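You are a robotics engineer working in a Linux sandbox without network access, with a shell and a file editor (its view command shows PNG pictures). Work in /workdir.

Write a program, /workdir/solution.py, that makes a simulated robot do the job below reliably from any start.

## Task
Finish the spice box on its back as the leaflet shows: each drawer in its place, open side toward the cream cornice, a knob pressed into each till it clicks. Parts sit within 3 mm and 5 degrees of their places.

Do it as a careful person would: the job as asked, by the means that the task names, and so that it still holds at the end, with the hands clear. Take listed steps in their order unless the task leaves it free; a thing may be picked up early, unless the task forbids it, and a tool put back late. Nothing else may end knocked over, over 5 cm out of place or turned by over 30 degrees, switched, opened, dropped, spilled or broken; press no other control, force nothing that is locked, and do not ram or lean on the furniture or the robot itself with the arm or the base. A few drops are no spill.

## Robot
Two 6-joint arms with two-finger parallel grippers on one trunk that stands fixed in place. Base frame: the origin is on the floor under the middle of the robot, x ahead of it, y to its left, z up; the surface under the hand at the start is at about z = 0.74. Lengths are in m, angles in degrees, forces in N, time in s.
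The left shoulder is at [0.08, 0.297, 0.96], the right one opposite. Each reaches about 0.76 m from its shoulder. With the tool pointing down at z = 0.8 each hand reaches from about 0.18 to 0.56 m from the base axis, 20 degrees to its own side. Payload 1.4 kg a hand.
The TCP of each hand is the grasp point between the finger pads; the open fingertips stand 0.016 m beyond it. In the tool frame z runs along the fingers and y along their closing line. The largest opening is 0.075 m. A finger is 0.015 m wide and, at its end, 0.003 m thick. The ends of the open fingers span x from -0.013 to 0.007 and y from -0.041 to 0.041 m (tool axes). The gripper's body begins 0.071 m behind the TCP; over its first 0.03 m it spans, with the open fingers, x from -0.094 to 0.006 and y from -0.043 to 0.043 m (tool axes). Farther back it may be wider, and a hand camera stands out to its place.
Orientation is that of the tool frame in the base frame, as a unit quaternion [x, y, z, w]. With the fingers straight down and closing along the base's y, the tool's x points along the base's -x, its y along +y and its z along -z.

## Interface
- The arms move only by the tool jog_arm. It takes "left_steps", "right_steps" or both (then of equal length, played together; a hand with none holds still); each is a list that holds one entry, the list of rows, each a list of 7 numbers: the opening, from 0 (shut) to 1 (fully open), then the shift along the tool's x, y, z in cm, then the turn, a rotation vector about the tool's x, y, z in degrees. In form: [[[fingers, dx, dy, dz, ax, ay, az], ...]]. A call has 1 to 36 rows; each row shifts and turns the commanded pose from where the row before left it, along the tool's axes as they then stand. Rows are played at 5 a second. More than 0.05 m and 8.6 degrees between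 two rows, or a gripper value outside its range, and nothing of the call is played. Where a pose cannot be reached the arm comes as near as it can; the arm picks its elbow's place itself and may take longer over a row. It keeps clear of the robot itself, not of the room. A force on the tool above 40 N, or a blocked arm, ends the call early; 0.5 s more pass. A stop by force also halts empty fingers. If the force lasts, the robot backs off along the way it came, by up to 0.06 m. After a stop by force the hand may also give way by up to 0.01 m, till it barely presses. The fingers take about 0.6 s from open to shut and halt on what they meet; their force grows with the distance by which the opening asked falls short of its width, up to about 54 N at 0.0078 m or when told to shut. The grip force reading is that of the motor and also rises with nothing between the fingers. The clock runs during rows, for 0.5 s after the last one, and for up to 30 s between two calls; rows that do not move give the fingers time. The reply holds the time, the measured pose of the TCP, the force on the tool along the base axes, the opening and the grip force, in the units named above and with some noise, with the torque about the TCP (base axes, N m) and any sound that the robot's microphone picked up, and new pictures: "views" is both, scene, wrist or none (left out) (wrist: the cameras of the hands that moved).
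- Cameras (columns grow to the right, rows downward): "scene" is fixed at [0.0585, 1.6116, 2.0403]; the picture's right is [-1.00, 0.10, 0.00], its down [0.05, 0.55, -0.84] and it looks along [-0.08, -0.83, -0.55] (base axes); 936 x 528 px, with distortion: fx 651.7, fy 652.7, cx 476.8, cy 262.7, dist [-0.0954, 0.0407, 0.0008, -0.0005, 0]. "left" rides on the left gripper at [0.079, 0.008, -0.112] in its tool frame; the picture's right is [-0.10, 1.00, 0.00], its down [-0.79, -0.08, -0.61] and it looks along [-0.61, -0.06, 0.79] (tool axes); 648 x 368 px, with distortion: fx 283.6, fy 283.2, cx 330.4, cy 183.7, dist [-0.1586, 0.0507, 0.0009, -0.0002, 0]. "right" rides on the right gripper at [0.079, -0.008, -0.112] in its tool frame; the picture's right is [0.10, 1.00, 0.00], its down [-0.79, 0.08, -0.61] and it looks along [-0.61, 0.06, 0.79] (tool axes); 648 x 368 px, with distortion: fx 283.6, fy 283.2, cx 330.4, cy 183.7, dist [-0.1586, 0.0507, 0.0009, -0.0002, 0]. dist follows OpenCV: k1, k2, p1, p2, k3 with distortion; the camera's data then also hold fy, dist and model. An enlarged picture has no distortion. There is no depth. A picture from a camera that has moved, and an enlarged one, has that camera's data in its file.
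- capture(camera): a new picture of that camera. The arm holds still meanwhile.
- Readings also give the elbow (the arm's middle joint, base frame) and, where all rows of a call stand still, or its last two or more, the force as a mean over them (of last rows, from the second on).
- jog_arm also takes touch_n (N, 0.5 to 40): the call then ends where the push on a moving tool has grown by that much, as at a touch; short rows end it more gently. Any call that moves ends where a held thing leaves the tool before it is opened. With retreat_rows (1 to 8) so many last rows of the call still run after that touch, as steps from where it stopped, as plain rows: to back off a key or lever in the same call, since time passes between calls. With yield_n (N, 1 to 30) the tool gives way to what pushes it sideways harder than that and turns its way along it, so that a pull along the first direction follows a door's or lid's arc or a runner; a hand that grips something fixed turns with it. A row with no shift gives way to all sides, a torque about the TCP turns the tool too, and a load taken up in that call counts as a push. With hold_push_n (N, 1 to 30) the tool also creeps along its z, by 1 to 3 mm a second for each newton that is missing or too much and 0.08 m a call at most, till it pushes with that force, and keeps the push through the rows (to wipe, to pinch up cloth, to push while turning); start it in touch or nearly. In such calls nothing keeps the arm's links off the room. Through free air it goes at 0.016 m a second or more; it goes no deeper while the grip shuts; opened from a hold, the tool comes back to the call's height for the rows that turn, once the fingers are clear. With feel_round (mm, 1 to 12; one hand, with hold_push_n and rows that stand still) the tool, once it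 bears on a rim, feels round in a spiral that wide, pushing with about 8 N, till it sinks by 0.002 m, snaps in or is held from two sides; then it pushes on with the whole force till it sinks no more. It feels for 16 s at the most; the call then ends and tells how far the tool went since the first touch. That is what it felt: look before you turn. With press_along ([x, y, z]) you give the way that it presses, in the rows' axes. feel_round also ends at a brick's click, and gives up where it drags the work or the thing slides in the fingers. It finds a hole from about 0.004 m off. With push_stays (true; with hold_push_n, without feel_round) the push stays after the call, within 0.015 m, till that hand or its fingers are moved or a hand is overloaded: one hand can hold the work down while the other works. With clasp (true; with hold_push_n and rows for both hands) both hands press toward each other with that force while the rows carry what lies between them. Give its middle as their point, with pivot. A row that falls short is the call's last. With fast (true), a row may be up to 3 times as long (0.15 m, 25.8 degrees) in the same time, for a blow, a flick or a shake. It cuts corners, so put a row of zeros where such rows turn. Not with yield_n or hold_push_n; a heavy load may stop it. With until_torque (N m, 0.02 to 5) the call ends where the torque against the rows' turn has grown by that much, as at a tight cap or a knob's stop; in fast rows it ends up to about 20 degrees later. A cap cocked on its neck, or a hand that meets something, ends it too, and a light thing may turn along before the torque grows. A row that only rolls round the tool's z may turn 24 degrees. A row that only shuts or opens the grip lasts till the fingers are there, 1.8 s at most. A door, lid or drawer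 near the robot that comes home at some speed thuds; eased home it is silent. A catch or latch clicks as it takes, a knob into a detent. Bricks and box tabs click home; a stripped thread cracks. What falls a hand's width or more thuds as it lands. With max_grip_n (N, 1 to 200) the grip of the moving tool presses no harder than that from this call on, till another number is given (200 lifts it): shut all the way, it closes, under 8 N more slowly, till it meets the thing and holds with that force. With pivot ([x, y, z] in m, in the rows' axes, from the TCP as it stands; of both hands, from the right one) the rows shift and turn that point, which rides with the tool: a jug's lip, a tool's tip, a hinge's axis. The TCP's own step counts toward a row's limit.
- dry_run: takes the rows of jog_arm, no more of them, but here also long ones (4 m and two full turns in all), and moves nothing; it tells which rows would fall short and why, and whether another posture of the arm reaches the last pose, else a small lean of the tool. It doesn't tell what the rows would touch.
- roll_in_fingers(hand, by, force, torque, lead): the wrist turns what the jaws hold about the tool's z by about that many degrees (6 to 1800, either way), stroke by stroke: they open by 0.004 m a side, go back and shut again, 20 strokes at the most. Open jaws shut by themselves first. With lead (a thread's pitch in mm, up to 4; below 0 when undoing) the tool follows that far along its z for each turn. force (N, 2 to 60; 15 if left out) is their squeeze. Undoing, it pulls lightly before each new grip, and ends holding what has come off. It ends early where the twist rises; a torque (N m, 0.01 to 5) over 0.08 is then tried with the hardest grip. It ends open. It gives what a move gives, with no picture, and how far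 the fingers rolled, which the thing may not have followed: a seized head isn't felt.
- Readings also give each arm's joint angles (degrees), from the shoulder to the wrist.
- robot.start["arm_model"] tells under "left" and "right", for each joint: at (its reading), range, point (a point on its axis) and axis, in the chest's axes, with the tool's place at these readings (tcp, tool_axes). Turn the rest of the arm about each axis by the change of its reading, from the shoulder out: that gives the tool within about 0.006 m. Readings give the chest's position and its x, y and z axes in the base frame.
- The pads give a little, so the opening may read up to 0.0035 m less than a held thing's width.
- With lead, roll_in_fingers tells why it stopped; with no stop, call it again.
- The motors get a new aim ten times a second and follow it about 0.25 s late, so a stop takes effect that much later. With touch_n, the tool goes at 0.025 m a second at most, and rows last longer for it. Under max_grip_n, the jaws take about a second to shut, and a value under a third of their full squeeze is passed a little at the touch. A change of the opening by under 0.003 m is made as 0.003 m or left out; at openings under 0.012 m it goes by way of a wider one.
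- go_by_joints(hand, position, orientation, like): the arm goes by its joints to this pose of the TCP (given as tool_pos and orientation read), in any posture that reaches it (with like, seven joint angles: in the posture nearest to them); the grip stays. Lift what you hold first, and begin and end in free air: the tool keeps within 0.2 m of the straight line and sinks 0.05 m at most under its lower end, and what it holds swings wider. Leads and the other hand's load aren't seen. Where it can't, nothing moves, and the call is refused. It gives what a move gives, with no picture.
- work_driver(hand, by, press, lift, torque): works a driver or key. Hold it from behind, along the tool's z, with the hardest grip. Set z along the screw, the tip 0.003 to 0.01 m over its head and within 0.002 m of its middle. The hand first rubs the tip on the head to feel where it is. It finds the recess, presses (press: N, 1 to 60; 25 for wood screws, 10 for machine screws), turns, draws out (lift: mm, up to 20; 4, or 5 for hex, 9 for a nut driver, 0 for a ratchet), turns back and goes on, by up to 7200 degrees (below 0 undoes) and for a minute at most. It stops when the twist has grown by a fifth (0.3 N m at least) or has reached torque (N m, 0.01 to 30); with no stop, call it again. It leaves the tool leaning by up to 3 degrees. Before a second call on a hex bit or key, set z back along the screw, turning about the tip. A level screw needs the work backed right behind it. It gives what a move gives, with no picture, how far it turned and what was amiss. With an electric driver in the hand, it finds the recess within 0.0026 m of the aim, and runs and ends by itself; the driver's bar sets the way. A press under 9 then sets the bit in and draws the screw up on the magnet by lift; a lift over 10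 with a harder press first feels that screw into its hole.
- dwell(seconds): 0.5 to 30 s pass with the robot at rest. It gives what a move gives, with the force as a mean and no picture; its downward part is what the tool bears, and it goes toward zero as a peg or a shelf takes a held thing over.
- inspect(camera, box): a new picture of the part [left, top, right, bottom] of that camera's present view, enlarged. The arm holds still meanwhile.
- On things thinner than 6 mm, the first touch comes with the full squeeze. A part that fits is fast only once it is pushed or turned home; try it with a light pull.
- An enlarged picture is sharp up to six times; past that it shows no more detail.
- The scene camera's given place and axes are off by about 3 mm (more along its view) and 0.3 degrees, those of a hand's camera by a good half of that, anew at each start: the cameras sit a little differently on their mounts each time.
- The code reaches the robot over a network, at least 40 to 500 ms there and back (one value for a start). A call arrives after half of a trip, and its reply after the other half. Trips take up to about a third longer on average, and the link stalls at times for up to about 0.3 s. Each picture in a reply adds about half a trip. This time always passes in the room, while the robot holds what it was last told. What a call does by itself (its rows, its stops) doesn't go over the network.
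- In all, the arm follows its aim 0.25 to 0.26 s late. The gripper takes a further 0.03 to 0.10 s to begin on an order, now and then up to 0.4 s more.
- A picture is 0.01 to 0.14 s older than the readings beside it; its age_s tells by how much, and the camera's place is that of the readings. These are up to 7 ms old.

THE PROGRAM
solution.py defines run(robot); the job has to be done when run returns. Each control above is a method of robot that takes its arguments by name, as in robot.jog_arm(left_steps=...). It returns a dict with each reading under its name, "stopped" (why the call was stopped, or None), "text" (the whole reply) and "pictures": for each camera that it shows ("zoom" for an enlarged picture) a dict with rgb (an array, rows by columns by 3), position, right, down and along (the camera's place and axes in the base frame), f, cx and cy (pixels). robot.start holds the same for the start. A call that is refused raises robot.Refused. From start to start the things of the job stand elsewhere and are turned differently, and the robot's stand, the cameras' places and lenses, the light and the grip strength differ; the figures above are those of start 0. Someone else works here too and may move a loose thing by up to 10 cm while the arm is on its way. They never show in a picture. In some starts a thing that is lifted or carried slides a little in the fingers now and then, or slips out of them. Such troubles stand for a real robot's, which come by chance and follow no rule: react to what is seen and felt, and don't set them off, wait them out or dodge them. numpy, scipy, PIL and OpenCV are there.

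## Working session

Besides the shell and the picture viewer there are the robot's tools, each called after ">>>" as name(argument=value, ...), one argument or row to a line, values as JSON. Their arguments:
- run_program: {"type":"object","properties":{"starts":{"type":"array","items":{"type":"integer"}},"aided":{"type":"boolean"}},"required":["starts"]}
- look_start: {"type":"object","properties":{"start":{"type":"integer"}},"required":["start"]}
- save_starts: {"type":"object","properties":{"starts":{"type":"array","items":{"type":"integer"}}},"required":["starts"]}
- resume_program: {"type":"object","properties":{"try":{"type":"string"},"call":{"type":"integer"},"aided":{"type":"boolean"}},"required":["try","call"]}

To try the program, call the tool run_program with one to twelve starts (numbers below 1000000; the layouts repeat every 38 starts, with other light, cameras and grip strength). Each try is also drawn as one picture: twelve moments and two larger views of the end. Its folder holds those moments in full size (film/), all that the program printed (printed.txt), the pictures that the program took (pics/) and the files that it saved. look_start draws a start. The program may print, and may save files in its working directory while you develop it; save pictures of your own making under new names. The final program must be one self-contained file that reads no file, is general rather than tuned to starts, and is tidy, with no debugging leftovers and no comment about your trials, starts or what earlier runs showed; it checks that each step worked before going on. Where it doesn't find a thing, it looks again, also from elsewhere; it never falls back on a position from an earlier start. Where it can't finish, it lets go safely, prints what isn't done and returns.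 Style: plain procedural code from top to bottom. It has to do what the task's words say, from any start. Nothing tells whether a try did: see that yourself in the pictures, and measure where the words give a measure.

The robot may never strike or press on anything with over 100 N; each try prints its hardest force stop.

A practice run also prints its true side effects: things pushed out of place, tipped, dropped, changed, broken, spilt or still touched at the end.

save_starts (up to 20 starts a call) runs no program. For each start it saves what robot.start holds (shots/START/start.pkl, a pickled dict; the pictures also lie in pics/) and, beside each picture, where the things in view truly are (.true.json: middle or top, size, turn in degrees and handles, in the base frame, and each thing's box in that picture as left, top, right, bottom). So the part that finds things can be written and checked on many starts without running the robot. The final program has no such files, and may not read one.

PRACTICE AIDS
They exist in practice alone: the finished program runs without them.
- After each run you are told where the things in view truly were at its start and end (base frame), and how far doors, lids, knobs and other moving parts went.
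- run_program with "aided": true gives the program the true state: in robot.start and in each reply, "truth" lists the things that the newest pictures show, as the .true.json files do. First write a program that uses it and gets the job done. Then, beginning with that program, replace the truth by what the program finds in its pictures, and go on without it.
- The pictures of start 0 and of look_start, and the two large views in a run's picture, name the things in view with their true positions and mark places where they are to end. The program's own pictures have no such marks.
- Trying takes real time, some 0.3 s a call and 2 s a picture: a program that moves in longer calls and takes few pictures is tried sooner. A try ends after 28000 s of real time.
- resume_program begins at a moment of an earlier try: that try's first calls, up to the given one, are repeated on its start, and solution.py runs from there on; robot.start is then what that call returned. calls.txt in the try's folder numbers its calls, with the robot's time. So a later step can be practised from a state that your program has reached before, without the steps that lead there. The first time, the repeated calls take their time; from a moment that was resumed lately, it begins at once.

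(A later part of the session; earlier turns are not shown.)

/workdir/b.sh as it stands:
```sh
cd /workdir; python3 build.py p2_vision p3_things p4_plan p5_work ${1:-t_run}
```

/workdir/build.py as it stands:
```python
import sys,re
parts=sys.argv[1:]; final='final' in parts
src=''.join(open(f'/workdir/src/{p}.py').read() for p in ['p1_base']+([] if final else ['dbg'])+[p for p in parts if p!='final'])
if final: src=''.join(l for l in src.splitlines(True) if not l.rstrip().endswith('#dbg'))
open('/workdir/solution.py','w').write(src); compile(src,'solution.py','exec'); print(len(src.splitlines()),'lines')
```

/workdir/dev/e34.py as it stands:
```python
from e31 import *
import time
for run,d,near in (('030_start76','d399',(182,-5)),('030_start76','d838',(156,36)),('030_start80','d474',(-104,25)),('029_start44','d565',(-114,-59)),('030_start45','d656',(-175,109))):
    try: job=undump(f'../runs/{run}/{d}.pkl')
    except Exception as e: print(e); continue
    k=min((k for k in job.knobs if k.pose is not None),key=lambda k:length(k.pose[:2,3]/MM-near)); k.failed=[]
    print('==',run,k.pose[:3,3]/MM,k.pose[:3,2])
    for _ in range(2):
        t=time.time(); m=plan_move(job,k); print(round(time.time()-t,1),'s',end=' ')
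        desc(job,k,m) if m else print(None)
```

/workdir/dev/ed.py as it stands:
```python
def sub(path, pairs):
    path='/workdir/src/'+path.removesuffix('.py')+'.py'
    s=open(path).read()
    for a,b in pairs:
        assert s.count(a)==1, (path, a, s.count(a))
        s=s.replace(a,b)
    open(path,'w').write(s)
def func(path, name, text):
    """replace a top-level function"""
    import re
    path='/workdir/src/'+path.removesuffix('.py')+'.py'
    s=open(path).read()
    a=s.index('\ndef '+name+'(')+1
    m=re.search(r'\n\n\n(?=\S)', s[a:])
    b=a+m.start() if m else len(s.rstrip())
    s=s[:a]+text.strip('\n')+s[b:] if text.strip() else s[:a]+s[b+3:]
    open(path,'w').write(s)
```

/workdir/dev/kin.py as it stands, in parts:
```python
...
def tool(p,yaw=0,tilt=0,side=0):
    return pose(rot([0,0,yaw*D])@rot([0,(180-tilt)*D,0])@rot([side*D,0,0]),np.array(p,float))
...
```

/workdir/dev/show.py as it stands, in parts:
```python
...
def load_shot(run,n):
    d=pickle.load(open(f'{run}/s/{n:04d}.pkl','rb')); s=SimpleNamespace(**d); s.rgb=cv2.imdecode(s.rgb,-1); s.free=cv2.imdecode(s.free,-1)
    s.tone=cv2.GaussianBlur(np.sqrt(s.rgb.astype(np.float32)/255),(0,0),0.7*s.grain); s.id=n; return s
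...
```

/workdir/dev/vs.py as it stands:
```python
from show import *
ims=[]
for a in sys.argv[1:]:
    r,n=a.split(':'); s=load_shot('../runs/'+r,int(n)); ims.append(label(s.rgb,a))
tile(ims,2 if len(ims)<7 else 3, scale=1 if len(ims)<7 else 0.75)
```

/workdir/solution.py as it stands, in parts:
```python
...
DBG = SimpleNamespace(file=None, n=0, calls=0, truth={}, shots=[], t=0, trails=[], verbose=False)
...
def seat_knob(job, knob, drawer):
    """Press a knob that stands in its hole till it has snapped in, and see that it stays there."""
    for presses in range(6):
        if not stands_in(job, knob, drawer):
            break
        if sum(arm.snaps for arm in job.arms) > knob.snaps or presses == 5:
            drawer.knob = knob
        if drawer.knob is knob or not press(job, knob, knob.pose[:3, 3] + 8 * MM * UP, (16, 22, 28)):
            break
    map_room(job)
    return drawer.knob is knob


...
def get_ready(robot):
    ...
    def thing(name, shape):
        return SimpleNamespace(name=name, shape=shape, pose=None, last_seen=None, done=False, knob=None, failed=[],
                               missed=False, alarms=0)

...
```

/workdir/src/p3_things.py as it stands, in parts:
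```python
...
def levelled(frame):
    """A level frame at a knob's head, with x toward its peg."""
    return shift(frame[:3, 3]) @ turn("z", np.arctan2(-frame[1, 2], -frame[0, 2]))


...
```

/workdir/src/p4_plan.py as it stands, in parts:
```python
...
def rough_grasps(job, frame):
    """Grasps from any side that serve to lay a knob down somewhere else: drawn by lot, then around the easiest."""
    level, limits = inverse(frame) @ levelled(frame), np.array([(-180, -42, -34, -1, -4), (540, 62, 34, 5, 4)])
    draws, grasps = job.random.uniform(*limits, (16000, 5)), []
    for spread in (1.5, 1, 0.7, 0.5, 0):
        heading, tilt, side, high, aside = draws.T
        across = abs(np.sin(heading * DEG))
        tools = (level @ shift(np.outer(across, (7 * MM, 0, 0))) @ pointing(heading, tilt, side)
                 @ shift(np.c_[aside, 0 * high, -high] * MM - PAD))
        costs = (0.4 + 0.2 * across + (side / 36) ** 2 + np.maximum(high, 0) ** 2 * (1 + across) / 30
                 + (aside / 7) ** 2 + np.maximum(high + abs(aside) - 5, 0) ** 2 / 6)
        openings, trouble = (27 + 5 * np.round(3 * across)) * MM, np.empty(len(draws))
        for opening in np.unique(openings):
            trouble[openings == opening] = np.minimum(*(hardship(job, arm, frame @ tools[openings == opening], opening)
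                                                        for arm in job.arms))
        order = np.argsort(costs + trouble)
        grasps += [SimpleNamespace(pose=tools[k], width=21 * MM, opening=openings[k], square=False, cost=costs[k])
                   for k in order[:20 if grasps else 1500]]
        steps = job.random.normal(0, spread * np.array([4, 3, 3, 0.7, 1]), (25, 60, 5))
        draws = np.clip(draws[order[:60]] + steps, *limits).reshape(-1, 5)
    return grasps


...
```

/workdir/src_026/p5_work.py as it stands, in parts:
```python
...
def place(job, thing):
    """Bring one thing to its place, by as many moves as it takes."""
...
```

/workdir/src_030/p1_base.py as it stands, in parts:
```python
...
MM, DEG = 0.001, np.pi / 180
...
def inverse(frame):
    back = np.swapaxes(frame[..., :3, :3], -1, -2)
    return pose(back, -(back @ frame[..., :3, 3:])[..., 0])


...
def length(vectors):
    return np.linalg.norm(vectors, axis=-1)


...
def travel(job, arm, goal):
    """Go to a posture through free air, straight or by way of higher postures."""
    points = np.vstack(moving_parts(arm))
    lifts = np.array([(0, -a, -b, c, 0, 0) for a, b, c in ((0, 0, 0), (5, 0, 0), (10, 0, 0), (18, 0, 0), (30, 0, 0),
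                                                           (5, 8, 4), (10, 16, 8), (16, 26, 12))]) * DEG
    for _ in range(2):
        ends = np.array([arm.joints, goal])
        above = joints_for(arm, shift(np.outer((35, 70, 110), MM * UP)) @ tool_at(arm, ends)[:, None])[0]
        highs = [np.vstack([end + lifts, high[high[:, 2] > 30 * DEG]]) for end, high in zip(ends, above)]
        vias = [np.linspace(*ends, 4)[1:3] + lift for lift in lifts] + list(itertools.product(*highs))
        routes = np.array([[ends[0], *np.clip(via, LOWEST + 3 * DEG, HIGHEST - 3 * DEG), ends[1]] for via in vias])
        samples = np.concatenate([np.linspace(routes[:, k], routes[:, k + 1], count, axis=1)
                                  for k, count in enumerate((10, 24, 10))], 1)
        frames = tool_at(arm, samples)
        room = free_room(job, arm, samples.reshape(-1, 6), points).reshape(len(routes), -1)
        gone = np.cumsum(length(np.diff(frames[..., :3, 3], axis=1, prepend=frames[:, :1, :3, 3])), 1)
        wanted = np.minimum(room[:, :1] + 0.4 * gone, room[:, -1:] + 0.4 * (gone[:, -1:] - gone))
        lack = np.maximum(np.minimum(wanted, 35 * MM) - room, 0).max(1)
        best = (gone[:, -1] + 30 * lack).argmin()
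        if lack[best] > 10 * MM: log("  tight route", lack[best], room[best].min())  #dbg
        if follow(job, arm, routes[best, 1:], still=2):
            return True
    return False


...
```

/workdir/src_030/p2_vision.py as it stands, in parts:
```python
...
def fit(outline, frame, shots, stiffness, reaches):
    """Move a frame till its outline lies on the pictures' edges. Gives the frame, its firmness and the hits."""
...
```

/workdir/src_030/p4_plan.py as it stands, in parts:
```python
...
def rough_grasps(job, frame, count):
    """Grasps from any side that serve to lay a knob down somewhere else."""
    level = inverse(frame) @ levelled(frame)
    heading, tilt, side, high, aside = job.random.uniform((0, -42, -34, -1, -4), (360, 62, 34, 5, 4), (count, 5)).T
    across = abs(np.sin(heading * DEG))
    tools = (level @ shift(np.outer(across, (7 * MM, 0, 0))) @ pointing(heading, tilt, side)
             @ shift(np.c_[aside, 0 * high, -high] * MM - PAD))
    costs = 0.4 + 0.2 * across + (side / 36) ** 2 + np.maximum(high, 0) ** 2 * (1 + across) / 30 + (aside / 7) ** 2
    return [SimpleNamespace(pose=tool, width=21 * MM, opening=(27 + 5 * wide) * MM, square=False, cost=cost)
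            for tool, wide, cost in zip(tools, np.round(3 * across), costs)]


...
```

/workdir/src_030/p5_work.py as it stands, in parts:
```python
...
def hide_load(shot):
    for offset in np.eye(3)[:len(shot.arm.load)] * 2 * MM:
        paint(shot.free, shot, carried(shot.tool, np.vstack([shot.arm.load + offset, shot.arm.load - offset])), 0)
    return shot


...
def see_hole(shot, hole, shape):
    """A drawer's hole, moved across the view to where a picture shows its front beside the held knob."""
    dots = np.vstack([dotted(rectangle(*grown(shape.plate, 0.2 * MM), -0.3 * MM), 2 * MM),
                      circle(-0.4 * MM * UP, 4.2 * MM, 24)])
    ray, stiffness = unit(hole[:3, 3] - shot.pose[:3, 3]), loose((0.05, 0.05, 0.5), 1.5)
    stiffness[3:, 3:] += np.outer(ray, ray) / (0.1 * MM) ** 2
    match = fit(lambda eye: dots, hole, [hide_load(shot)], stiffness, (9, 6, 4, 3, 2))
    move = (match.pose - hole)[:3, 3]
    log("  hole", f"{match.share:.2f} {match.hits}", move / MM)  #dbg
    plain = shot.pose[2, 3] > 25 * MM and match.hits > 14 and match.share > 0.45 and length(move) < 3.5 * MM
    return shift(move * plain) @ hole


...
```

>>> save_starts(
  starts=[118,3800,3801,38002,38003,380004,380005,760006,760007,1908,1909,19010,19011,190012,190013,950014,950015,396,397,398],
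)

```text
shots/118: start.pkl, pics/000_scene.true.json, pics/000_right.true.json, pics/000_left.true.json
shots/3800: start.pkl, pics/000_scene.true.json, pics/000_right.true.json, pics/000_left.true.json
shots/3801: start.pkl, pics/000_scene.true.json, pics/000_right.true.json, pics/000_left.true.json
shots/38002: start.pkl, pics/000_scene.true.json, pics/000_right.true.json, pics/000_left.true.json
shots/38003: start.pkl, pics/000_scene.true.json, pics/000_right.true.json, pics/000_left.true.json
shots/380004: start.pkl, pics/000_scene.true.json, pics/000_right.true.json, pics/000_left.true.json
shots/380005: start.pkl, pics/000_scene.true.json, pics/000_right.true.json, pics/000_left.true.json
shots/760006: start.pkl, pics/000_scene.true.json, pics/000_right.true.json, pics/000_left.true.json
shots/760007: start.pkl, pics/000_scene.true.json, pics/000_right.true.json, pics/000_left.true.json
shots/1908: start.pkl, pics/000_scene.true.json, pics/000_right.true.json, pics/000_left.true.json
shots/1909: start.pkl, pics/000_scene.true.json, pics/000_right.true.json, pics/000_left.true.json
shots/19010: start.pkl, pics/000_scene.true.json, pics/000_right.true.json, pics/000_left.true.json
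shots/19011: start.pkl, pics/000_scene.true.json, pics/000_right.true.json, pics/000_left.true.json
shots/190012: start.pkl, pics/000_scene.true.json, pics/000_right.true.json, pics/000_left.true.json
shots/190013: start.pkl, pics/000_scene.true.json, pics/000_right.true.json, pics/000_left.true.json
shots/950014: start.pkl, pics/000_scene.true.json, pics/000_right.true.json, pics/000_left.true.json
shots/950015: start.pkl, pics/000_scene.true.json, pics/000_right.true.json, pics/000_left.true.json
shots/396: start.pkl, pics/000_scene.true.json, pics/000_right.true.json, pics/000_left.true.json
shots/397: start.pkl, pics/000_scene.true.json, pics/000_right.true.json, pics/000_left.true.json
shots/398: start.pkl, pics/000_scene.true.json, pics/000_right.true.json, pics/000_left.true.json
```

```bash
cd /workdir/dev; python3 vs.py 031_start83:0598 031_start83:0608 031_start83:0616 031_start83:0629 031_start78:0466 031_start78:0462 2>&1 | tail -n 1; awk -F'[][]' '$2>=452 && $2<=560' ../runs/031_start78/log.txt | grep -v "anchor\|lean\|settle" | cut -c1-170 | head -40; cat > e35.py <<'E'
from show import *
run=sys.argv[1]
for n in map(int,sys.argv[2:]):
    s=load_shot('../runs/'+run,n); T=s.truth; T=T['things'] if isinstance(T,dict) and 'things' in T else T
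    if isinstance(T,dict): T=[t for v in T.values() for t in (v['things'] if isinstance(v,dict) else v)]
    ks=[t for t in T if 'knob' in t['name'] and t['centre'][2]>0.835]
    for k in ks:
        d=min((t for t in T if 'drawer' in t['name']),key=lambda t:length(np.array(t['centre'][:2])-k['centre'][:2]))
        print(n,d['name'],(np.array(k['centre'])-d['centre'])/MM,k.get('tilt'),k.get('yaw'),'tool',s.tool[:3,3]/MM,s.tool[:3,2])
E
python3 e35.py 031_start83 593 598 608 616 629 640 650 663 696
python3 - <<'E'
import pickle,glob,numpy as np
np.set_printoptions(precision=3,suppress=True,linewidth=200)
from scipy.spatial.transform import Rotation as R
for n in [0,118, 3800, 3801, 38002, 38003, 380004, 380005, 760006, 760007, 1908, 1909, 19010, 19011, 190012, 190013, 950014, 950015, 396, 397, 398]:
    s=pickle.load(open(f'/workdir/shots/{n}/start.pkl','rb')); out=[]
    for h in('left','right'):
        p=s['pictures'][h]; r=R.from_quat(s[h+'_orientation']).as_matrix()
        out+=[r.T@(np.array(p['position'])-s[h+'_tool_pos']), round(p['f']), p['rgb'].shape[1]]
    print(n,*out,'head' if 'head' in s['text'] else '',np.array(s['pictures']['scene']['position']),s['chest position'])
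E
```

```text
FileNotFoundError: [Errno 2] No such file or directory: '../runs/031_start78/s/0466.pkl'
[452]   see knob zoom 3.7 hits 78 share 1.00 [-0.22 -0.03  0.   -1.31 -1.27  2.38] [26.19 81.23 16.88]
[452] RESULT knob True 1253.6
[452] DUMP d452
[452] MOVE knob right cost 2.05 to yellow [  24.96 -161.83  -65.74] [ 27.5 -82.5  14.5] tilt 42.0 12.0 True 1253.6
[456]   see knob zoom 2.7 hits 62 share 0.89 [ 3.11  2.67 -0.05  1.03 -1.26  1.98] [  24.18 -163.24  -63.74]
[460]   take True 19.599999999999998 [-0.14 -0.12  0.24 -0.34  0.41 -0.61]
[464]   held knob zoom 3.9 hits 20 share 0.71 of 1 [ 0.   -0.   -0.    0.24  0.51 -1.18]
[464]   hole 0.88 42 [ 0.43 -0.12  0.07]
[469]   held knob zoom 3.9 hits 20 share 0.71 of 1 [ 0.   -0.   -0.   -0.14 -0.02  0.14]
[469]   hole 0.87 40 [ 0.39 -0.34  0.13]
[475]   peg (0, 0) [-1.45 -0.16 -4.07] [-0.7 -0.8  7.3]
[478]   held knob zoom 4.0 hits 20 share 0.71 of 1 [ 0.   -0.   -0.    0.78  0.05 -1.31]
[478]   hole 0.89 40 [-0.08 -0.59  0.17]
[483]   held knob zoom 4.0 hits 30 share 0.86 of 7 [  0.   -18.     0.    -1.18  -0.43   1.72]
[483]   hole 0.84 37 [-0.68  1.   -0.37]
[490]   peg (-1.8, 0) [-0.87 -1.11 -2.07] [-5.2 -1.8  7. ]
[493]   held knob zoom 4.6 hits 29 share 0.83 of 1 [-0.   -0.   -0.    0.04  0.31  0.77]
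[493]   hole 1.00 35 [ 0.07  1.61 -0.05]
[496]   held knob zoom 4.6 hits 29 share 0.81 of 1 [-0.   -0.   -0.    0.09 -0.12  0.4 ]
[496]   hole 1.00 47 [ 0.21 -1.32  0.06]
[498]   peg (1.8, 0) [-0.74  2.16 -0.47] [ 1.1 -0.6  7. ]
[503]   held knob zoom 4.6 hits 28 share 0.82 of 1 [ 0.   -0.   -0.   -0.01 -0.14 -0.48]
[503]   hole 0.81 39 [ 0.54 -0.19  0.02]
[505]   held knob zoom 4.6 hits 28 share 0.82 of 1 [-0.   -0.   -0.    0.17  0.44  0.23]
[505]   hole 1.00 42 [-0.07  0.14 -0.03]
[511]   peg (0, 0) [ 0.77 -1.14 -0.99] [-1.7  0.1  7.1]
[514]   held knob zoom 4.6 hits 29 share 0.83 of 1 [-0.   -0.   -0.   -0.12 -0.33  0.05]
[514]   hole 1.00 39 [-0.34  1.02 -0.04]
[519]   held knob zoom 4.6 hits 28 share 0.80 of 1 [-0.   -0.   -0.    0.04  0.02 -0.05]
[519]   hole 1.00 43 [-0.33 -0.23 -0.03]
[522]   peg (0, -1.8) [-2.27 -0.17 -1.02] [-4.9 -1.6  6.5]
[525]   held knob zoom 4.6 hits 29 share 0.83 of 1 [-0.   -0.   -0.    0.37  0.27  0.08]
[525]   hole 1.00 37 [-0.12  0.3  -0.  ]
[531]   held knob zoom 4.6 hits 26 share 0.76 of 1 [-0.   -0.   -0.   -0.59  0.04  0.05]
[531]   hole 1.00 40 [ 0.37 -0.21  0.02]
[533]   peg (0, 1.8) [ 1.48  0.34 -0.67] [-3.5 -1.8  7.7]
[536]   held knob zoom 4.6 hits 27 share 0.82 of 1 [-0.   -0.   -0.    0.55 -0.12 -0.08]
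[536]   hole 1.00 43 [-0.22  0.3  -0.02]
[541]   held knob zoom 4.6 hits 30 share 0.86 of 1 [ 0.   -0.   -0.   -0.13 -0.34 -0.06]
[541]   hole 1.00 36 [ 0.12 -0.95  0.03]
593 purple spice drawer [-2. -1. 62.] 1 142.0 tool [-34.77  79.61  38.71] [ 0.52 -0.58 -0.62]
598 purple spice drawer [-1. -1. 56.] 2 143.0 tool [-32.88  79.81  33.59] [ 0.52 -0.58 -0.62]
608 purple spice drawer [-1. -1. 57.] 1 143.0 tool [-33.5   79.44  33.82] [ 0.53 -0.59 -0.61]
616 purple spice drawer [-2.  0. 57.] 1 143.0 tool [-34.32  80.4   34.46] [ 0.53 -0.59 -0.61]
629 purple spice drawer [-2.  1. 58.] 0 143.0 tool [-34.11  80.4   34.99] [ 0.53 -0.6  -0.6 ]
640 purple spice drawer [-2.  0. 57.] 0 143.0 tool [-34.9   79.22  34.02] [ 0.53 -0.59 -0.6 ]
650 purple spice drawer [ 0.  2. 59.] 0 143.0 tool [-32.19  80.96  36.26] [ 0.53 -0.59 -0.61]
663 purple spice drawer [ 1. -3. 60.] 0 142.0 tool [-31.22  77.    36.61] [ 0.53 -0.6  -0.6 ]
696 purple spice drawer [-3.  0. 56.] 1 141.0 tool [-34.48  77.79  34.86] [ 0.53 -0.59 -0.61]
0 [ 0.079  0.007 -0.113] 284 648 [ 0.079 -0.008 -0.113] 284 648  [0.059 1.612 2.04 ] [0.0, -0.0001, 0.9599]
118 [ 0.08   0.007 -0.112] 284 648 [ 0.079 -0.008 -0.113] 284 648 head [ 0.009 -0.023  1.483] [-0.0, 0.0, 0.96]
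3800 [ 0.079  0.008 -0.112] 284 648 [ 0.079 -0.008 -0.112] 284 648  [0.291 1.186 1.867] [-0.0, -0.0, 0.96]
3801 [ 0.078  0.008 -0.112] 284 648 [ 0.079 -0.008 -0.113] 284 648  [ 0.283 -1.686  2.129] [0.0001, 0.0001, 0.96]
38002 [ 0.078  0.008 -0.112] 284 648 [ 0.079 -0.008 -0.113] 284 648  [ 0.258 -1.358  1.933] [0.0001, -0.0001, 0.96]
38003 [ 0.08   0.007 -0.112] 284 648 [ 0.079 -0.008 -0.112] 284 648  [-0.961 -1.128  2.249] [-0.0, -0.0001, 0.9601]
380004 [ 0.08   0.008 -0.112] 284 648 [ 0.079 -0.008 -0.113] 284 648  [-0.403  1.068  2.101] [-0.0001, -0.0001, 0.96]
380005 [ 0.079  0.007 -0.112] 284 648 [ 0.079 -0.008 -0.113] 284 648  [-0.069  1.378  1.371] [0.0, -0.0001, 0.9599]
760006 [ 0.08   0.008 -0.112] 284 648 [ 0.078 -0.008 -0.113] 284 648  [-0.645 -1.632  2.   ] [0.0, 0.0001, 0.9601]
760007 [ 0.078  0.009 -0.112] 284 648 [ 0.079 -0.008 -0.113] 284 648  [0.021 1.365 1.577] [0.0, -0.0001, 0.96]
1908 [ 0.078  0.008 -0.112] 284 648 [ 0.079 -0.008 -0.113] 284 648  [-1.091  0.778  2.339] [-0.0001, -0.0001, 0.96]
1909 [ 0.078  0.008 -0.112] 284 648 [ 0.079 -0.008 -0.113] 284 648  [-1.04  -1.333  2.161] [0.0001, -0.0, 0.9602]
19010 [ 0.08   0.008 -0.112] 284 648 [ 0.079 -0.008 -0.113] 284 648  [-0.396  1.555  1.371] [0.0, 0.0001, 0.9599]
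19011 [ 0.08   0.007 -0.112] 284 648 [ 0.079 -0.008 -0.113] 284 648  [-0.095  1.426  1.582] [0.0001, 0.0001, 0.96]
190012 [ 0.079  0.008 -0.113] 284 648 [ 0.079 -0.008 -0.113] 284 648  [-1.081 -1.158  2.154] [-0.0, -0.0, 0.9599]
190013 [ 0.078  0.008 -0.112] 284 648 [ 0.079 -0.008 -0.112] 284 648  [-0.359 -1.5    1.869] [0.0001, 0.0001, 0.9602]
950014 [ 0.078  0.007 -0.112] 284 648 [ 0.079 -0.008 -0.112] 284 648  [-0.165  1.478  1.659] [-0.0001, -0.0, 0.96]
950015 [ 0.078  0.008 -0.112] 284 648 [ 0.079 -0.008 -0.113] 284 648  [0.083 1.562 1.282] [0.0, -0.0001, 0.96]
396 [ 0.079  0.008 -0.112] 284 648 [ 0.078 -0.008 -0.113] 284 648  [-1.388 -1.639  2.02 ] [0.0, 0.0001, 0.9601]
397 [ 0.08   0.007 -0.112] 284 648 [ 0.079 -0.008 -0.113] 284 648  [ 0.034 -2.099  1.746] [0.0001, 0.0001, 0.96]
398 [ 0.079  0.008 -0.112] 284 648 [ 0.078 -0.008 -0.113] 284 648  [0.225 1.189 1.891] [-0.0003, 0.0001, 0.9601]
```

```bash
cd /workdir/dev; python3 - <<'E'
from ed import *
sub('p5_work',[('''    match = fit(lambda eye: dots, hole, [hide_load(shot)], stiffness, (9, 6, 4, 3, 2))
''','''    shots = [hide_load(shot)]
    match = max((fit(lambda eye: dots, hole, shots, stiffness, (9, 6, 4, 3, 2)[k:]) for k in (0, 2)), key=worth)
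''')])
sub('p4_plan',[('''    level, limits = inverse(frame) @ levelled(frame), np.array([(-180, -42, -34, -1, -4), (540, 62, 34, 5, 4)])
    draws, grasps = job.random.uniform(*limits, (16000, 5)), []
''','''    level = inverse(frame) @ levelled(frame)
    limits = np.array([(-180, -42, -34, -4, -2.5, -1), (540, 62, 34, 4, 2.5, 5)])
    draws, grasps = job.random.uniform(*limits, (16000, 6)), []
'''),
('heading, tilt, side, high, aside = draws.T','heading, tilt, side, aside, lopsided, high = draws.T'),
('np.c_[aside, 0 * high, -high]','np.c_[aside, lopsided, -high]'),
('+ (aside / 7) ** 2 + np.maximum','+ (aside / 7) ** 2 + (lopsided / 5) ** 2 + np.maximum'),
('np.array([4, 3, 3, 0.7, 1]), (25, 60, 5))','np.array([4, 3, 3, 1, 0.7, 0.7]), (25, 60, 6))'),
('.reshape(-1, 5)\n    return grasps','.reshape(-1, 6)\n    return grasps')])
E
cd ..; bash b.sh p6_run; cd dev; python3 lint.py | grep -v "unused local"; sed -i "s/('030_start80','d474',(-104,25)),/('031_start82','d522',(-114,-59)),('031_start78','d391',(44,414)),('030_start40','d387',(44,414)),/" e34.py; ls ../runs/031_start78/*.pkl | xargs -n1 basename | tr '\n' ' '; python3 e34.py | grep -v lowest
```

```text
2378 lines
unused globals {'undump', 'run'}
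long 525 166
d120.pkl d176.pkl d213.pkl d246.pkl d297.pkl d357.pkl d391.pkl d452.pkl d596.pkl d632.pkl d667.pkl d708.pkl d754.pkl d812.pkl ready.pkl trails.pkl == 030_start76 [182.63  -5.35 -73.47] [ 0.08 -0.96  0.27]
3.3 s right cost 4.32 gcost 1.74 open 27.0 head in tool - PAD [2.05 0.57 2.64] axis in tool [ 0.54 -0.56 -0.63] 
 joints [ 22.01  78.82  41.28  10.06  14.49 -45.34] tool z [ 0.58  0.53 -0.62] y [-0.82  0.4  -0.42]
 room tips [1.5, 1.5, 1.5, -8.6] rest [2.0, 2.0, 2.0, -0.9]
3.1 s right cost 4.27 gcost 1.6 open 27.0 head in tool - PAD [2.36 0.17 2.03] axis in tool [ 0.54 -0.55 -0.64] 
 joints [ 21.99  79.2   40.49  10.72  14.94 -46.13] tool z [ 0.57  0.54 -0.62] y [-0.82  0.38 -0.42]
 room tips [1.1, 1.1, 1.1, -8.2] rest [2.1, 2.1, 2.1, -0.8]
== 030_start76 [156.12  36.5  -73.8 ] [0.03 0.97 0.24]
2.1 s left cost 6.38 gcost 1.6 open 27.0 head in tool - PAD [ 4.1  -1.56  1.22] axis in tool [ 0.56  0.34 -0.76] 
 joints [-21.53  79.22  38.21  19.14 -25.55  52.2 ] tool z [ 0.43 -0.63 -0.65] y [0.9  0.23 0.37]
 room tips [0.4, 0.4, -3.6, -6.6] rest [1.3, 1.3, -37.7, -47.0]
2.0 s left cost 6.35 gcost 1.64 open 27.0 head in tool - PAD [ 3.13 -2.37  1.69] axis in tool [ 0.56  0.35 -0.75] 
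 joints [-21.52  78.96  38.81  18.54 -25.02  51.34] tool z [ 0.43 -0.63 -0.65] y [0.9  0.24 0.37]
 room tips [0.3, 0.3, -3.6, -6.6] rest [1.3, 1.3, -37.7, -47.0]
== 031_start82 [-114.35  -59.5   -64.57] [0.33 0.91 0.27]
8.4 s right cost 3.19 gcost 0.67 open 27.0 head in tool - PAD [1.59 1.79 1.25] axis in tool [-0.99 -0.06  0.15] 
 joints [  9.16  -0.14 160.45   5.9   22.56 -59.4 ] tool z [ 0.13  0.39 -0.91] y [-0.96  0.29 -0.01]
 room tips [0.7, 0.7, -7.1, -7.1] rest [8.4, 8.4, 5.1, -18.3]
8.8 s right cost 3.25 gcost 0.71 open 27.0 head in tool - PAD [1.22 1.83 1.75] axis in tool [-0.97 -0.1   0.2 ] 
 joints [  5.96  -0.31 161.37   5.57  26.28 -64.57] tool z [ 0.13  0.44 -0.89] y [-0.97  0.25 -0.02]
 room tips [0.4, 0.4, -7.0, -7.0] rest [22.9, 9.9, 5.8, -17.8]
== 031_start78 [ 45.58 418.06 -77.57] [ 0.02  0.03 -1.  ]
0.0 s None
0.0 s None
== 030_start40 [ 42.73 415.05 -76.66] [-0.01  0.04 -1.  ]
0.0 s None
0.0 s None
== 029_start44 [-114.23  -59.52  -64.23] [0.32 0.92 0.24]
8.4 s right cost 3.11 gcost 0.6 open 27.0 head in tool - PAD [-0.12  1.68  0.5 ] axis in tool [-0.99 -0.14 -0.04] 
 joints [ 22.02   2.01 157.64   7.96   7.7  -52.96] tool z [ 0.13  0.17 -0.98] y [-0.97  0.21 -0.09]
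 room tips [0.6, 0.6, -8.2, -8.2] rest [15.8, 4.3, 4.3, -18.3]
8.6 s right cost 3.15 gcost 0.63 open 27.0 head in tool - PAD [0.24 1.9  0.82] axis in tool [-0.99 -0.1   0.01] 
 joints [ 19.98   0.35 159.41   5.82   9.8  -52.39] tool z [ 0.15  0.21 -0.96] y [-0.96  0.25 -0.09]
 room tips [0.4, 0.4, -8.1, -8.1] rest [19.2, 6.4, 5.9, -13.2]
== 030_start45 [-174.88  109.22  -64.61] [-0.25 -0.94  0.25]
4.9 s left cost 3.11 gcost 0.59 open 42.0 head in tool - PAD [-1.93  5.83 -0.74] axis in tool [-0.38  0.88 -0.27] 
 joints [-64.81  43.65  94.21  40.26   2.67 105.33] tool z [ 0.06  0.02 -1.  ] y [ 0.16 -0.99 -0.01]
 room tips [3.8, 2.6, -11.4, -17.2] rest [25.0, 25.0, 25.0, 24.1]
4.5 s left cost 3.11 gcost 0.6 open 42.0 head in tool - PAD [-1.92  6.17 -0.09] axis in tool [-0.38  0.88 -0.27] 
 joints [-64.86  43.13  95.07  39.35   2.77 105.06] tool z [ 0.06  0.01 -1.  ] y [ 0.16 -0.99  0.  ]
 room tips [4.5, 3.5, -10.6, -16.4] rest [25.9, 25.9, 25.9, 24.8]
```

```bash
cd /workdir; rm -rf src_032; cp -r src src_032; python3 build.py p2_vision p3_things p4_plan p5_work p6_run final; python3 dev/lint.py solution.py | grep -v "unused local"; grep -c "dbg\|DBG\|pickle\|open(\|truth" solution.py; grep -n "open(\|truth" solution.py | head; tail -n 28 solution.py; cp solution.py final_032.py
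```

```text
2296 lines
unused globals {'run'}
5
541:def in_the_open(arm, points, eyes):
549:    return in_view(shot, project(shot, points)) & in_the_open(shot.arm, points, shot.pose[:3, 3])
809:            & (length(local) < far) & (unit(eyes - points)[..., 2] > 0.5) & in_the_open(arm, points, eyes))
1077:    clear = in_the_open(job.arms[0], points, eyes)
1753:    hidden = in_the_open(arm, carried(planned, thing.shape.skin), camera_at(arm, posture)[:3, 3]).mean() < 0.7
    find_drawers(job, job.shots)
    find_knobs(job, job.shots)
    job.surveyed = job.ready = True
    map_room(job)
    return job


def do_all(job, things):
    """Place some things, the farthest first; come back to those that fail."""
    for _ in range(3):
        left = [thing for thing in things if not thing.done]
        while left:
            left.sort(key=lambda thing: np.inf if thing.pose is None else -thing.pose[0, 3] * (thing.shape is KNOB))
            thing = left.pop(0)
            thing.done = bring_home(job, thing)


def run(robot):
    job = get_ready(robot)
    if job is None:
        print("Nothing is done: the spice box was not found.")
        return
    do_all(job, job.drawers)
    do_all(job, job.knobs[:sum(drawer.done for drawer in job.drawers)])
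    park(job, job.active)
    for drawer in job.drawers:
        if not drawer.done or drawer.knob is None:
            print(f"Not done: the {drawer.name} drawer", "has no knob." if drawer.done else "is not in its place.")
```

```bash
cd /workdir; sed -i 's/in_the_open(/unhidden(/g' src/p*.py; cd dev; python3 - <<'E'
from ed import *
sub('p5_work',[('''        if sum(arm.snaps for arm in job.arms) > knob.snaps or presses == 5:
            drawer.knob = knob
''','''        drawer.clicked = sum(arm.snaps for arm in job.arms) > knob.snaps
        if drawer.clicked or presses == 5:
            drawer.knob = knob
'''),('missed=False, alarms=0)','missed=False, alarms=0, clicked=False)')])
sub('p6_run',[('''"is not in its place.")
''','''"is not in its place.")
        elif not drawer.clicked:
            print(f"Not done: the {drawer.name} drawer's knob stands in its hole, but no click was heard.")
''')])
E
cd ..; rm -rf src_032; cp -r src src_032; python3 build.py p2_vision p3_things p4_plan p5_work p6_run final; python3 dev/lint.py solution.py | grep -v "unused local"; grep -c "dbg\|DBG\|pickle\|open(\|truth" solution.py; grep -n -A1 "def unhidden" solution.py; cp solution.py final_032.py
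```

```text
2299 lines
unused globals {'run'}
0
541:def unhidden(arm, points, eyes):
542-    """Which points neither the box nor the robot's beam hides from the eyes."""
```

>>> run_program(
  starts=[26,27,28,29,30,31],
)

```text
start 26: the program ran to its end; ended at 2076 s after 784 calls; force stops 0; side effects: none; picture: runs/033_start26/film.png
truly, at the start (base frame, m): blue spice drawer middle [0.527, -0.307, 0.784], turned -42.0 degrees; teal spice drawer middle [0.593, 0.275, 0.784], turned 136.0 degrees; green spice drawer middle [0.442, -0.307, 0.784], turned -27.0 degrees; yellow spice drawer middle [0.508, 0.316, 0.784], turned 35.0 degrees; purple spice drawer middle [0.404, -0.422, 0.784], turned 12.0 degrees; orange spice drawer middle [0.642, 0.158, 0.784], turned -136.0 degrees; cream spice drawer middle [0.397, 0.309, 0.784], turned 118.0 degrees; wooden peg knob middle [0.341, 0.045, 0.758], turned -124.0 degrees; wooden peg knob middle [0.464, 0.142, 0.758], turned 50.0 degrees; wooden peg knob middle [0.501, 0.138, 0.758], turned -143.0 degrees; wooden peg knob middle [0.61, -0.262, 0.758], turned -42.0 degrees; wooden peg knob middle [0.339, 0.22, 0.758], turned -150.0 degrees; wooden peg knob middle [0.34, -0.075, 0.758], turned -72.0 degrees; spice box work board middle [0.485, -0.028, 0.75], turned -90.0 degrees; spice box middle [0.528, -0.028, 0.791], turned -90.0 degrees
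truly, at the end (base frame, m): blue spice drawer middle [0.542, 0.054, 0.79], turned -90.0 degrees; teal spice drawer middle [0.542, -0.001, 0.79], turned -90.0 degrees; green spice drawer middle [0.542, -0.056, 0.79], turned -90.0 degrees; yellow spice drawer middle [0.543, -0.11, 0.79], turned -90.0 degrees; purple spice drawer middle [0.486, 0.045, 0.79], turned -90.0 degrees; orange spice drawer middle [0.487, -0.028, 0.79], turned -90.0 degrees; cream spice drawer middle [0.487, -0.101, 0.79], turned -90.0 degrees; wooden peg knob middle [0.487, -0.101, 0.831], turned 123.0 degrees; wooden peg knob middle [0.542, 0.054, 0.831], turned 146.0 degrees; wooden peg knob middle [0.542, -0.001, 0.831], turned 136.0 degrees; wooden peg knob middle [0.543, -0.11, 0.831], turned -137.0 degrees; wooden peg knob middle [0.487, -0.028, 0.831], turned 134.0 degrees; wooden peg knob middle [0.542, -0.056, 0.831], turned -147.0 degrees; wooden peg knob middle [0.486, 0.045, 0.831], turned -151.0 degrees

start 27: the program ran to its end; ended at 2001 s after 835 calls; force stops 0; side effects: none; picture: runs/033_start27/film.png
truly, at the start (base frame, m): blue spice drawer middle [0.232, -0.561, 0.784], turned -165.0 degrees; teal spice drawer middle [0.322, 0.024, 0.784], turned -157.0 degrees; green spice drawer middle [0.304, -0.639, 0.763], turned 175.0 degrees; yellow spice drawer middle [0.254, 0.124, 0.784], turned 85.0 degrees; purple spice drawer middle [0.375, -0.477, 0.784], turned -23.0 degrees; orange spice drawer middle [0.45, 0.064, 0.784], turned 156.0 degrees; cream spice drawer middle [0.298, 0.197, 0.784], turned 22.0 degrees; wooden peg knob middle [0.261, 0.007, 0.758], turned 82.0 degrees; wooden peg knob middle [0.184, -0.223, 0.758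], turned 43.0 degrees; wooden peg knob middle [0.377, -0.019, 0.758], turned 79.0 degrees; wooden peg knob middle [0.195, -0.03, 0.758], turned -106.0 degrees; wooden peg knob middle [0.308, -0.53, 0.758], turned -84.0 degrees; wooden peg knob middle [0.186, -0.137, 0.758], turned -134.0 degrees; wooden peg knob middle [0.249, -0.069, 0.758], turned 165.0 degrees; spice box middle [0.378, -0.178, 0.791], turned -90.0 degrees; spice box work board middle [0.335, -0.178, 0.75], turned -90.0 degrees
truly, at the end (base frame, m): blue spice drawer middle [0.392, -0.096, 0.79], turned -90.0 degrees; teal spice drawer middle [0.392, -0.151, 0.79], turned -90.0 degrees; green spice drawer middle [0.392, -0.205, 0.79], turned -90.0 degrees; yellow spice drawer middle [0.392, -0.261, 0.79], turned -90.0 degrees; purple spice drawer middle [0.337, -0.105, 0.79], turned -90.0 degrees; orange spice drawer middle [0.337, -0.178, 0.79], turned -90.0 degrees; cream spice drawer middle [0.337, -0.252, 0.79], turned -90.0 degrees; wooden peg knob middle [0.392, -0.151, 0.831], turned -143.0 degrees; wooden peg knob middle [0.337, -0.252, 0.831], turned -147.0 degrees; wooden peg knob middle [0.392, -0.205, 0.831], turned 110.0 degrees; wooden peg knob middle [0.337, -0.178, 0.831], turned 112.0 degrees; wooden peg knob middle [0.392, -0.096, 0.831], turned 110.0 degrees; wooden peg knob middle [0.337, -0.105, 0.831], turned -153.0 degrees; wooden peg knob middle [0.392, -0.261, 0.831], turned -161.0 degrees; spice box middle [0.378, -0.178, 0.791], turned -90.0 degrees; spice box work board middle [0.335, -0.178, 0.75], turned -90.0 degrees

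start 28: the program ran to its end; ended at 1853 s after 735 calls; force stops 0; side effects: none; picture: runs/033_start28/film.png
truly, at the start (base frame, m): blue spice drawer middle [0.538, -0.325, 0.784], turned -114.0 degrees; teal spice drawer middle [0.422, 0.133, 0.784], turned 34.0 degrees; green spice drawer middle [0.41, -0.333, 0.784], turned -103.0 degrees; yellow spice drawer middle [0.52, 0.182, 0.784], turned -177.0 degrees; purple spice drawer middle [0.474, -0.443, 0.784], turned -146.0 degrees; orange spice drawer middle [0.323, 0.194, 0.784], turned 60.0 degrees; cream spice drawer middle [0.418, 0.285, 0.782], turned 119.0 degrees; wooden peg knob middle [0.323, 0.296, 0.749], turned 136.0 degrees; wooden peg knob middle [0.368, -0.063, 0.758], turned -7.0 degrees; wooden peg knob middle [0.342, 0.073, 0.758], turned -139.0 degrees; wooden peg knob middle [0.628, -0.137, 0.756], turned 117.0 degrees; wooden peg knob middle [0.396, -0.478, 0.758], turned 3.0 degrees; wooden peg knob middle [0.298, -0.361, 0.758], turned 112.0 degrees; wooden peg knob middle [0.275, 0.019, 0.758], turned 172.0 degrees; spice box middle [0.478, -0.128, 0.791], turned -90.0 degrees; spice box work board middle [0.435, -0.128, 0.75], turned -90.0 degrees
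truly, at the end (base frame, m): blue spice drawer middle [0.493, -0.046, 0.79], turned -90.0 degrees; teal spice drawer middle [0.492, -0.1, 0.79], turned -90.0 degrees; green spice drawer middle [0.492, -0.155, 0.79], turned -90.0 degrees; yellow spice drawer middle [0.492, -0.21, 0.79], turned -90.0 degrees; purple spice drawer middle [0.437, -0.054, 0.79], turned -90.0 degrees; orange spice drawer middle [0.437, -0.128, 0.79], turned -90.0 degrees; cream spice drawer middle [0.437, -0.201, 0.79], turned -90.0 degrees; wooden peg knob middle [0.437, -0.128, 0.831], turned 137.0 degrees; wooden peg knob middle [0.492, -0.155, 0.831], turned -151.0 degrees; wooden peg knob middle [0.493, -0.046, 0.831], turned 134.0 degrees; wooden peg knob middle [0.492, -0.21, 0.831], turned 167.0 degrees; wooden peg knob middle [0.492, -0.1, 0.831], turned -165.0 degrees; wooden peg knob middle [0.437, -0.054, 0.831], turned -136.0 degrees; wooden peg knob middle [0.437, -0.201, 0.831], turned -179.0 degrees

start 29: the program ran to its end; ended at 1767 s after 664 calls; force stops 0; side effects: none; picture: runs/033_start29/film.png
truly, at the start (base frame, m): blue spice drawer middle [0.349, -0.215, 0.784], turned 161.0 degrees; teal spice drawer middle [0.255, 0.28, 0.784], turned -144.0 degrees; green spice drawer middle [0.264, -0.219, 0.784], turned -114.0 degrees; yellow spice drawer middle [0.458, 0.406, 0.784], turned -175.0 degrees; purple spice drawer middle [0.521, -0.226, 0.784], turned 103.0 degrees; orange spice drawer middle [0.336, 0.348, 0.784], turned 173.0 degrees; cream spice drawer middle [0.371, 0.235, 0.784], turned -47.0 degrees; wooden peg knob middle [0.225, 0.115, 0.758], turned -169.0 degrees; wooden peg knob middle [0.502, 0.279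, 0.758], turned 73.0 degrees; wooden peg knob middle [0.309, 0.149, 0.758], turned 91.0 degrees; wooden peg knob middle [0.446, -0.2, 0.758], turned 171.0 degrees; wooden peg knob middle [0.243, -0.155, 0.758], turned 97.0 degrees; wooden peg knob middle [0.371, -0.15, 0.758], turned -50.0 degrees; wooden peg knob middle [0.25, 0.2, 0.759], turned 58.0 degrees; spice box middle [0.428, 0.022, 0.791], turned -90.0 degrees; spice box work board middle [0.385, 0.022, 0.75], turned -90.0 degrees
truly, at the end (base frame, m): blue spice drawer middle [0.442, 0.104, 0.79], turned -90.0 degrees; teal spice drawer middle [0.441, 0.05, 0.79], turned -90.0 degrees; green spice drawer middle [0.442, -0.006, 0.79], turned -90.0 degrees; yellow spice drawer middle [0.442, -0.061, 0.79], turned -90.0 degrees; purple spice drawer middle [0.386, 0.096, 0.79], turned -90.0 degrees; orange spice drawer middle [0.386, 0.022, 0.79], turned -90.0 degrees; cream spice drawer middle [0.386, -0.052, 0.79], turned -90.0 degrees; wooden peg knob middle [0.386, 0.022, 0.831], turned 147.0 degrees; wooden peg knob middle [0.441, 0.05, 0.831], turned 134.0 degrees; wooden peg knob middle [0.442, -0.061, 0.831], turned -145.0 degrees; wooden peg knob middle [0.386, -0.052, 0.831], turned -135.0 degrees; wooden peg knob middle [0.442, 0.104, 0.831], turned 122.0 degrees; wooden peg knob middle [0.386, 0.096, 0.831], turned 155.0 degrees

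start 30: the program ran to its end; ended at 1877 s after 664 calls; force stops 0; side effects: none; picture: runs/033_start30/film.png
truly, at the start (base frame, m): blue spice drawer middle [0.376, -0.271, 0.784], turned 114.0 degrees; teal spice drawer middle [0.367, 0.229, 0.784], turned -49.0 degrees; green spice drawer middle [0.481, -0.382, 0.784], turned -70.0 degrees; yellow spice drawer middle [0.582, 0.207, 0.784], turned -120.0 degrees; purple spice drawer middle [0.322, -0.454, 0.784], turned -63.0 degrees; orange spice drawer middle [0.526, 0.293, 0.784], turned -13.0 degrees; cream spice drawer middle [0.409, 0.321, 0.784], turned 27.0 degrees; wooden peg knob middle [0.449, 0.24, 0.758], turned -32.0 degrees; wooden peg knob middle [0.623, 0.104, 0.749], turned 13.0 degrees; wooden peg knob middle [0.501, -0.281, 0.758], turned -34.0 degrees; wooden peg knob middle [0.288, -0.328, 0.758], turned 63.0 degrees; wooden peg knob middle [0.287, 0.146, 0.758], turned 75.0 degrees; wooden peg knob middle [0.323, 0.109, 0.758], turned -127.0 degrees; wooden peg knob middle [0.29, -0.291, 0.758], turned -149.0 degrees; spice box middle [0.478, -0.078, 0.791], turned -90.0 degrees; spice box work board middle [0.435, -0.078, 0.75], turned -90.0 degrees
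truly, at the end (base frame, m): blue spice drawer middle [0.491, 0.005, 0.79], turned -90.0 degrees; teal spice drawer middle [0.492, -0.049, 0.79], turned -90.0 degrees; green spice drawer middle [0.491, -0.104, 0.79], turned -90.0 degrees; yellow spice drawer middle [0.491, -0.159, 0.79], turned -90.0 degrees; purple spice drawer middle [0.436, -0.003, 0.79], turned -90.0 degrees; orange spice drawer middle [0.436, -0.077, 0.79], turned -90.0 degrees; cream spice drawer middle [0.435, -0.15, 0.79], turned -90.0 degrees; wooden peg knob middle [0.492, -0.049, 0.831], turned 154.0 degrees; wooden peg knob middle [0.491, 0.005, 0.831], turned -105.0 degrees; wooden peg knob middle [0.491, -0.159, 0.831], turned -105.0 degrees; wooden peg knob middle [0.436, -0.077, 0.831], turned -135.0 degrees; wooden peg knob middle [0.436, -0.003, 0.831], turned 166.0 degrees; wooden peg knob middle [0.491, -0.104, 0.831], turned 146.0 degrees; wooden peg knob middle [0.435, -0.15, 0.831], turned -147.0 degrees

start 31: the program ran to its end; ended at 1866 s after 754 calls; force stops 0; side effects: none; picture: runs/033_start31/film.png
truly, at the start (base frame, m): blue spice drawer middle [0.263, -0.323, 0.784], turned 98.0 degrees; teal spice drawer middle [0.45, 0.386, 0.782], turned -134.0 degrees; green spice drawer middle [0.486, -0.257, 0.784], turned 26.0 degrees; yellow spice drawer middle [0.324, 0.174, 0.784], turned 4.0 degrees; purple spice drawer middle [0.363, -0.402, 0.784], turned -96.0 degrees; orange spice drawer middle [0.376, 0.356, 0.784], turned 92.0 degrees; cream spice drawer middle [0.544, 0.285, 0.784], turned -50.0 degrees; wooden peg knob middle [0.262, 0.303, 0.758], turned 117.0 degrees; wooden peg knob middle [0.391, 0.209, 0.758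], turned 88.0 degrees; wooden peg knob middle [0.494, -0.182, 0.758], turned -32.0 degrees; wooden peg knob middle [0.245, 0.026, 0.758], turned 107.0 degrees; wooden peg knob middle [0.308, -0.128, 0.758], turned -144.0 degrees; wooden peg knob middle [0.546, -0.13, 0.758], turned -47.0 degrees; wooden peg knob middle [0.436, -0.335, 0.758], turned 80.0 degrees; spice box middle [0.428, -0.028, 0.791], turned -90.0 degrees; spice box work board middle [0.385, -0.028, 0.75], turned -90.0 degrees
truly, at the end (base frame, m): teal spice drawer middle [0.442, -0.001, 0.79], turned -90.0 degrees; green spice drawer middle [0.441, -0.056, 0.79], turned -90.0 degrees; yellow spice drawer middle [0.442, -0.11, 0.79], turned -90.0 degrees; purple spice drawer middle [0.387, 0.046, 0.79], turned -90.0 degrees; orange spice drawer middle [0.387, -0.028, 0.79], turned -90.0 degrees; cream spice drawer middle [0.387, -0.102, 0.79], turned -90.0 degrees; wooden peg knob middle [0.387, 0.046, 0.831], turned 151.0 degrees; wooden peg knob middle [0.442, -0.11, 0.831], turned -94.0 degrees; wooden peg knob middle [0.387, -0.102, 0.831], turned 142.0 degrees; wooden peg knob middle [0.387, -0.028, 0.831], turned 123.0 degrees; wooden peg knob middle [0.442, -0.001, 0.831], turned -135.0 degrees; wooden peg knob middle [0.441, -0.056, 0.831], turned -165.0 degrees
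```

```bash
cd /workdir; for s in 26 27 28 29 30 31; do wc -c runs/033_start$s/printed.txt; done; ls runs/033_start29/film runs/033_start29/pics | tail -n 22 | tr '\n' ' '; ls runs/033_start29/film; cat runs/033_start29/pics/$(ls runs/033_start29/pics | grep json | tail -n 1) | head -c 600; tail -n 3 runs/033_start29/calls.txt
```

```text
0 runs/033_start26/printed.txt
0 runs/033_start27/printed.txt
0 runs/033_start28/printed.txt
0 runs/033_start29/printed.txt
0 runs/033_start30/printed.txt
0 runs/033_start31/printed.txt
658_zoom.json 658_zoom.png 668_zoom.json 668_zoom.png 671_right.json 671_right.png 678_zoom.json 678_zoom.png 682_zoom.json 682_zoom.png 698_left.json 698_left.png 699_zoom.json 699_zoom.png 703_zoom.json 703_zoom.png 711_zoom.json 711_zoom.png 714_left.json 714_left.png 725_zoom.json 725_zoom.png 00_0s.png
01_58s.png
02_99s.png
03_170s.png
04_279s.png
05_435s.png
06_605s.png
07_876s.png
08_1032s.png
09_1275s.png
10_1504s.png
11_1767s.png
{"position": [0.3007, 0.0411, 1.0032], "right": [0.3531, 0.9356, 0.0007], "down": [0.7034, -0.2659, 0.6592], "along": [0.617, -0.2323, -0.752], "f": 986.3, "cx": 327.1, "cy": 394.8, "age_s": 0.069}662 1760.0 s jog_arm
663 1760.4 s inspect
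664 1766.4 s jog_arm
```

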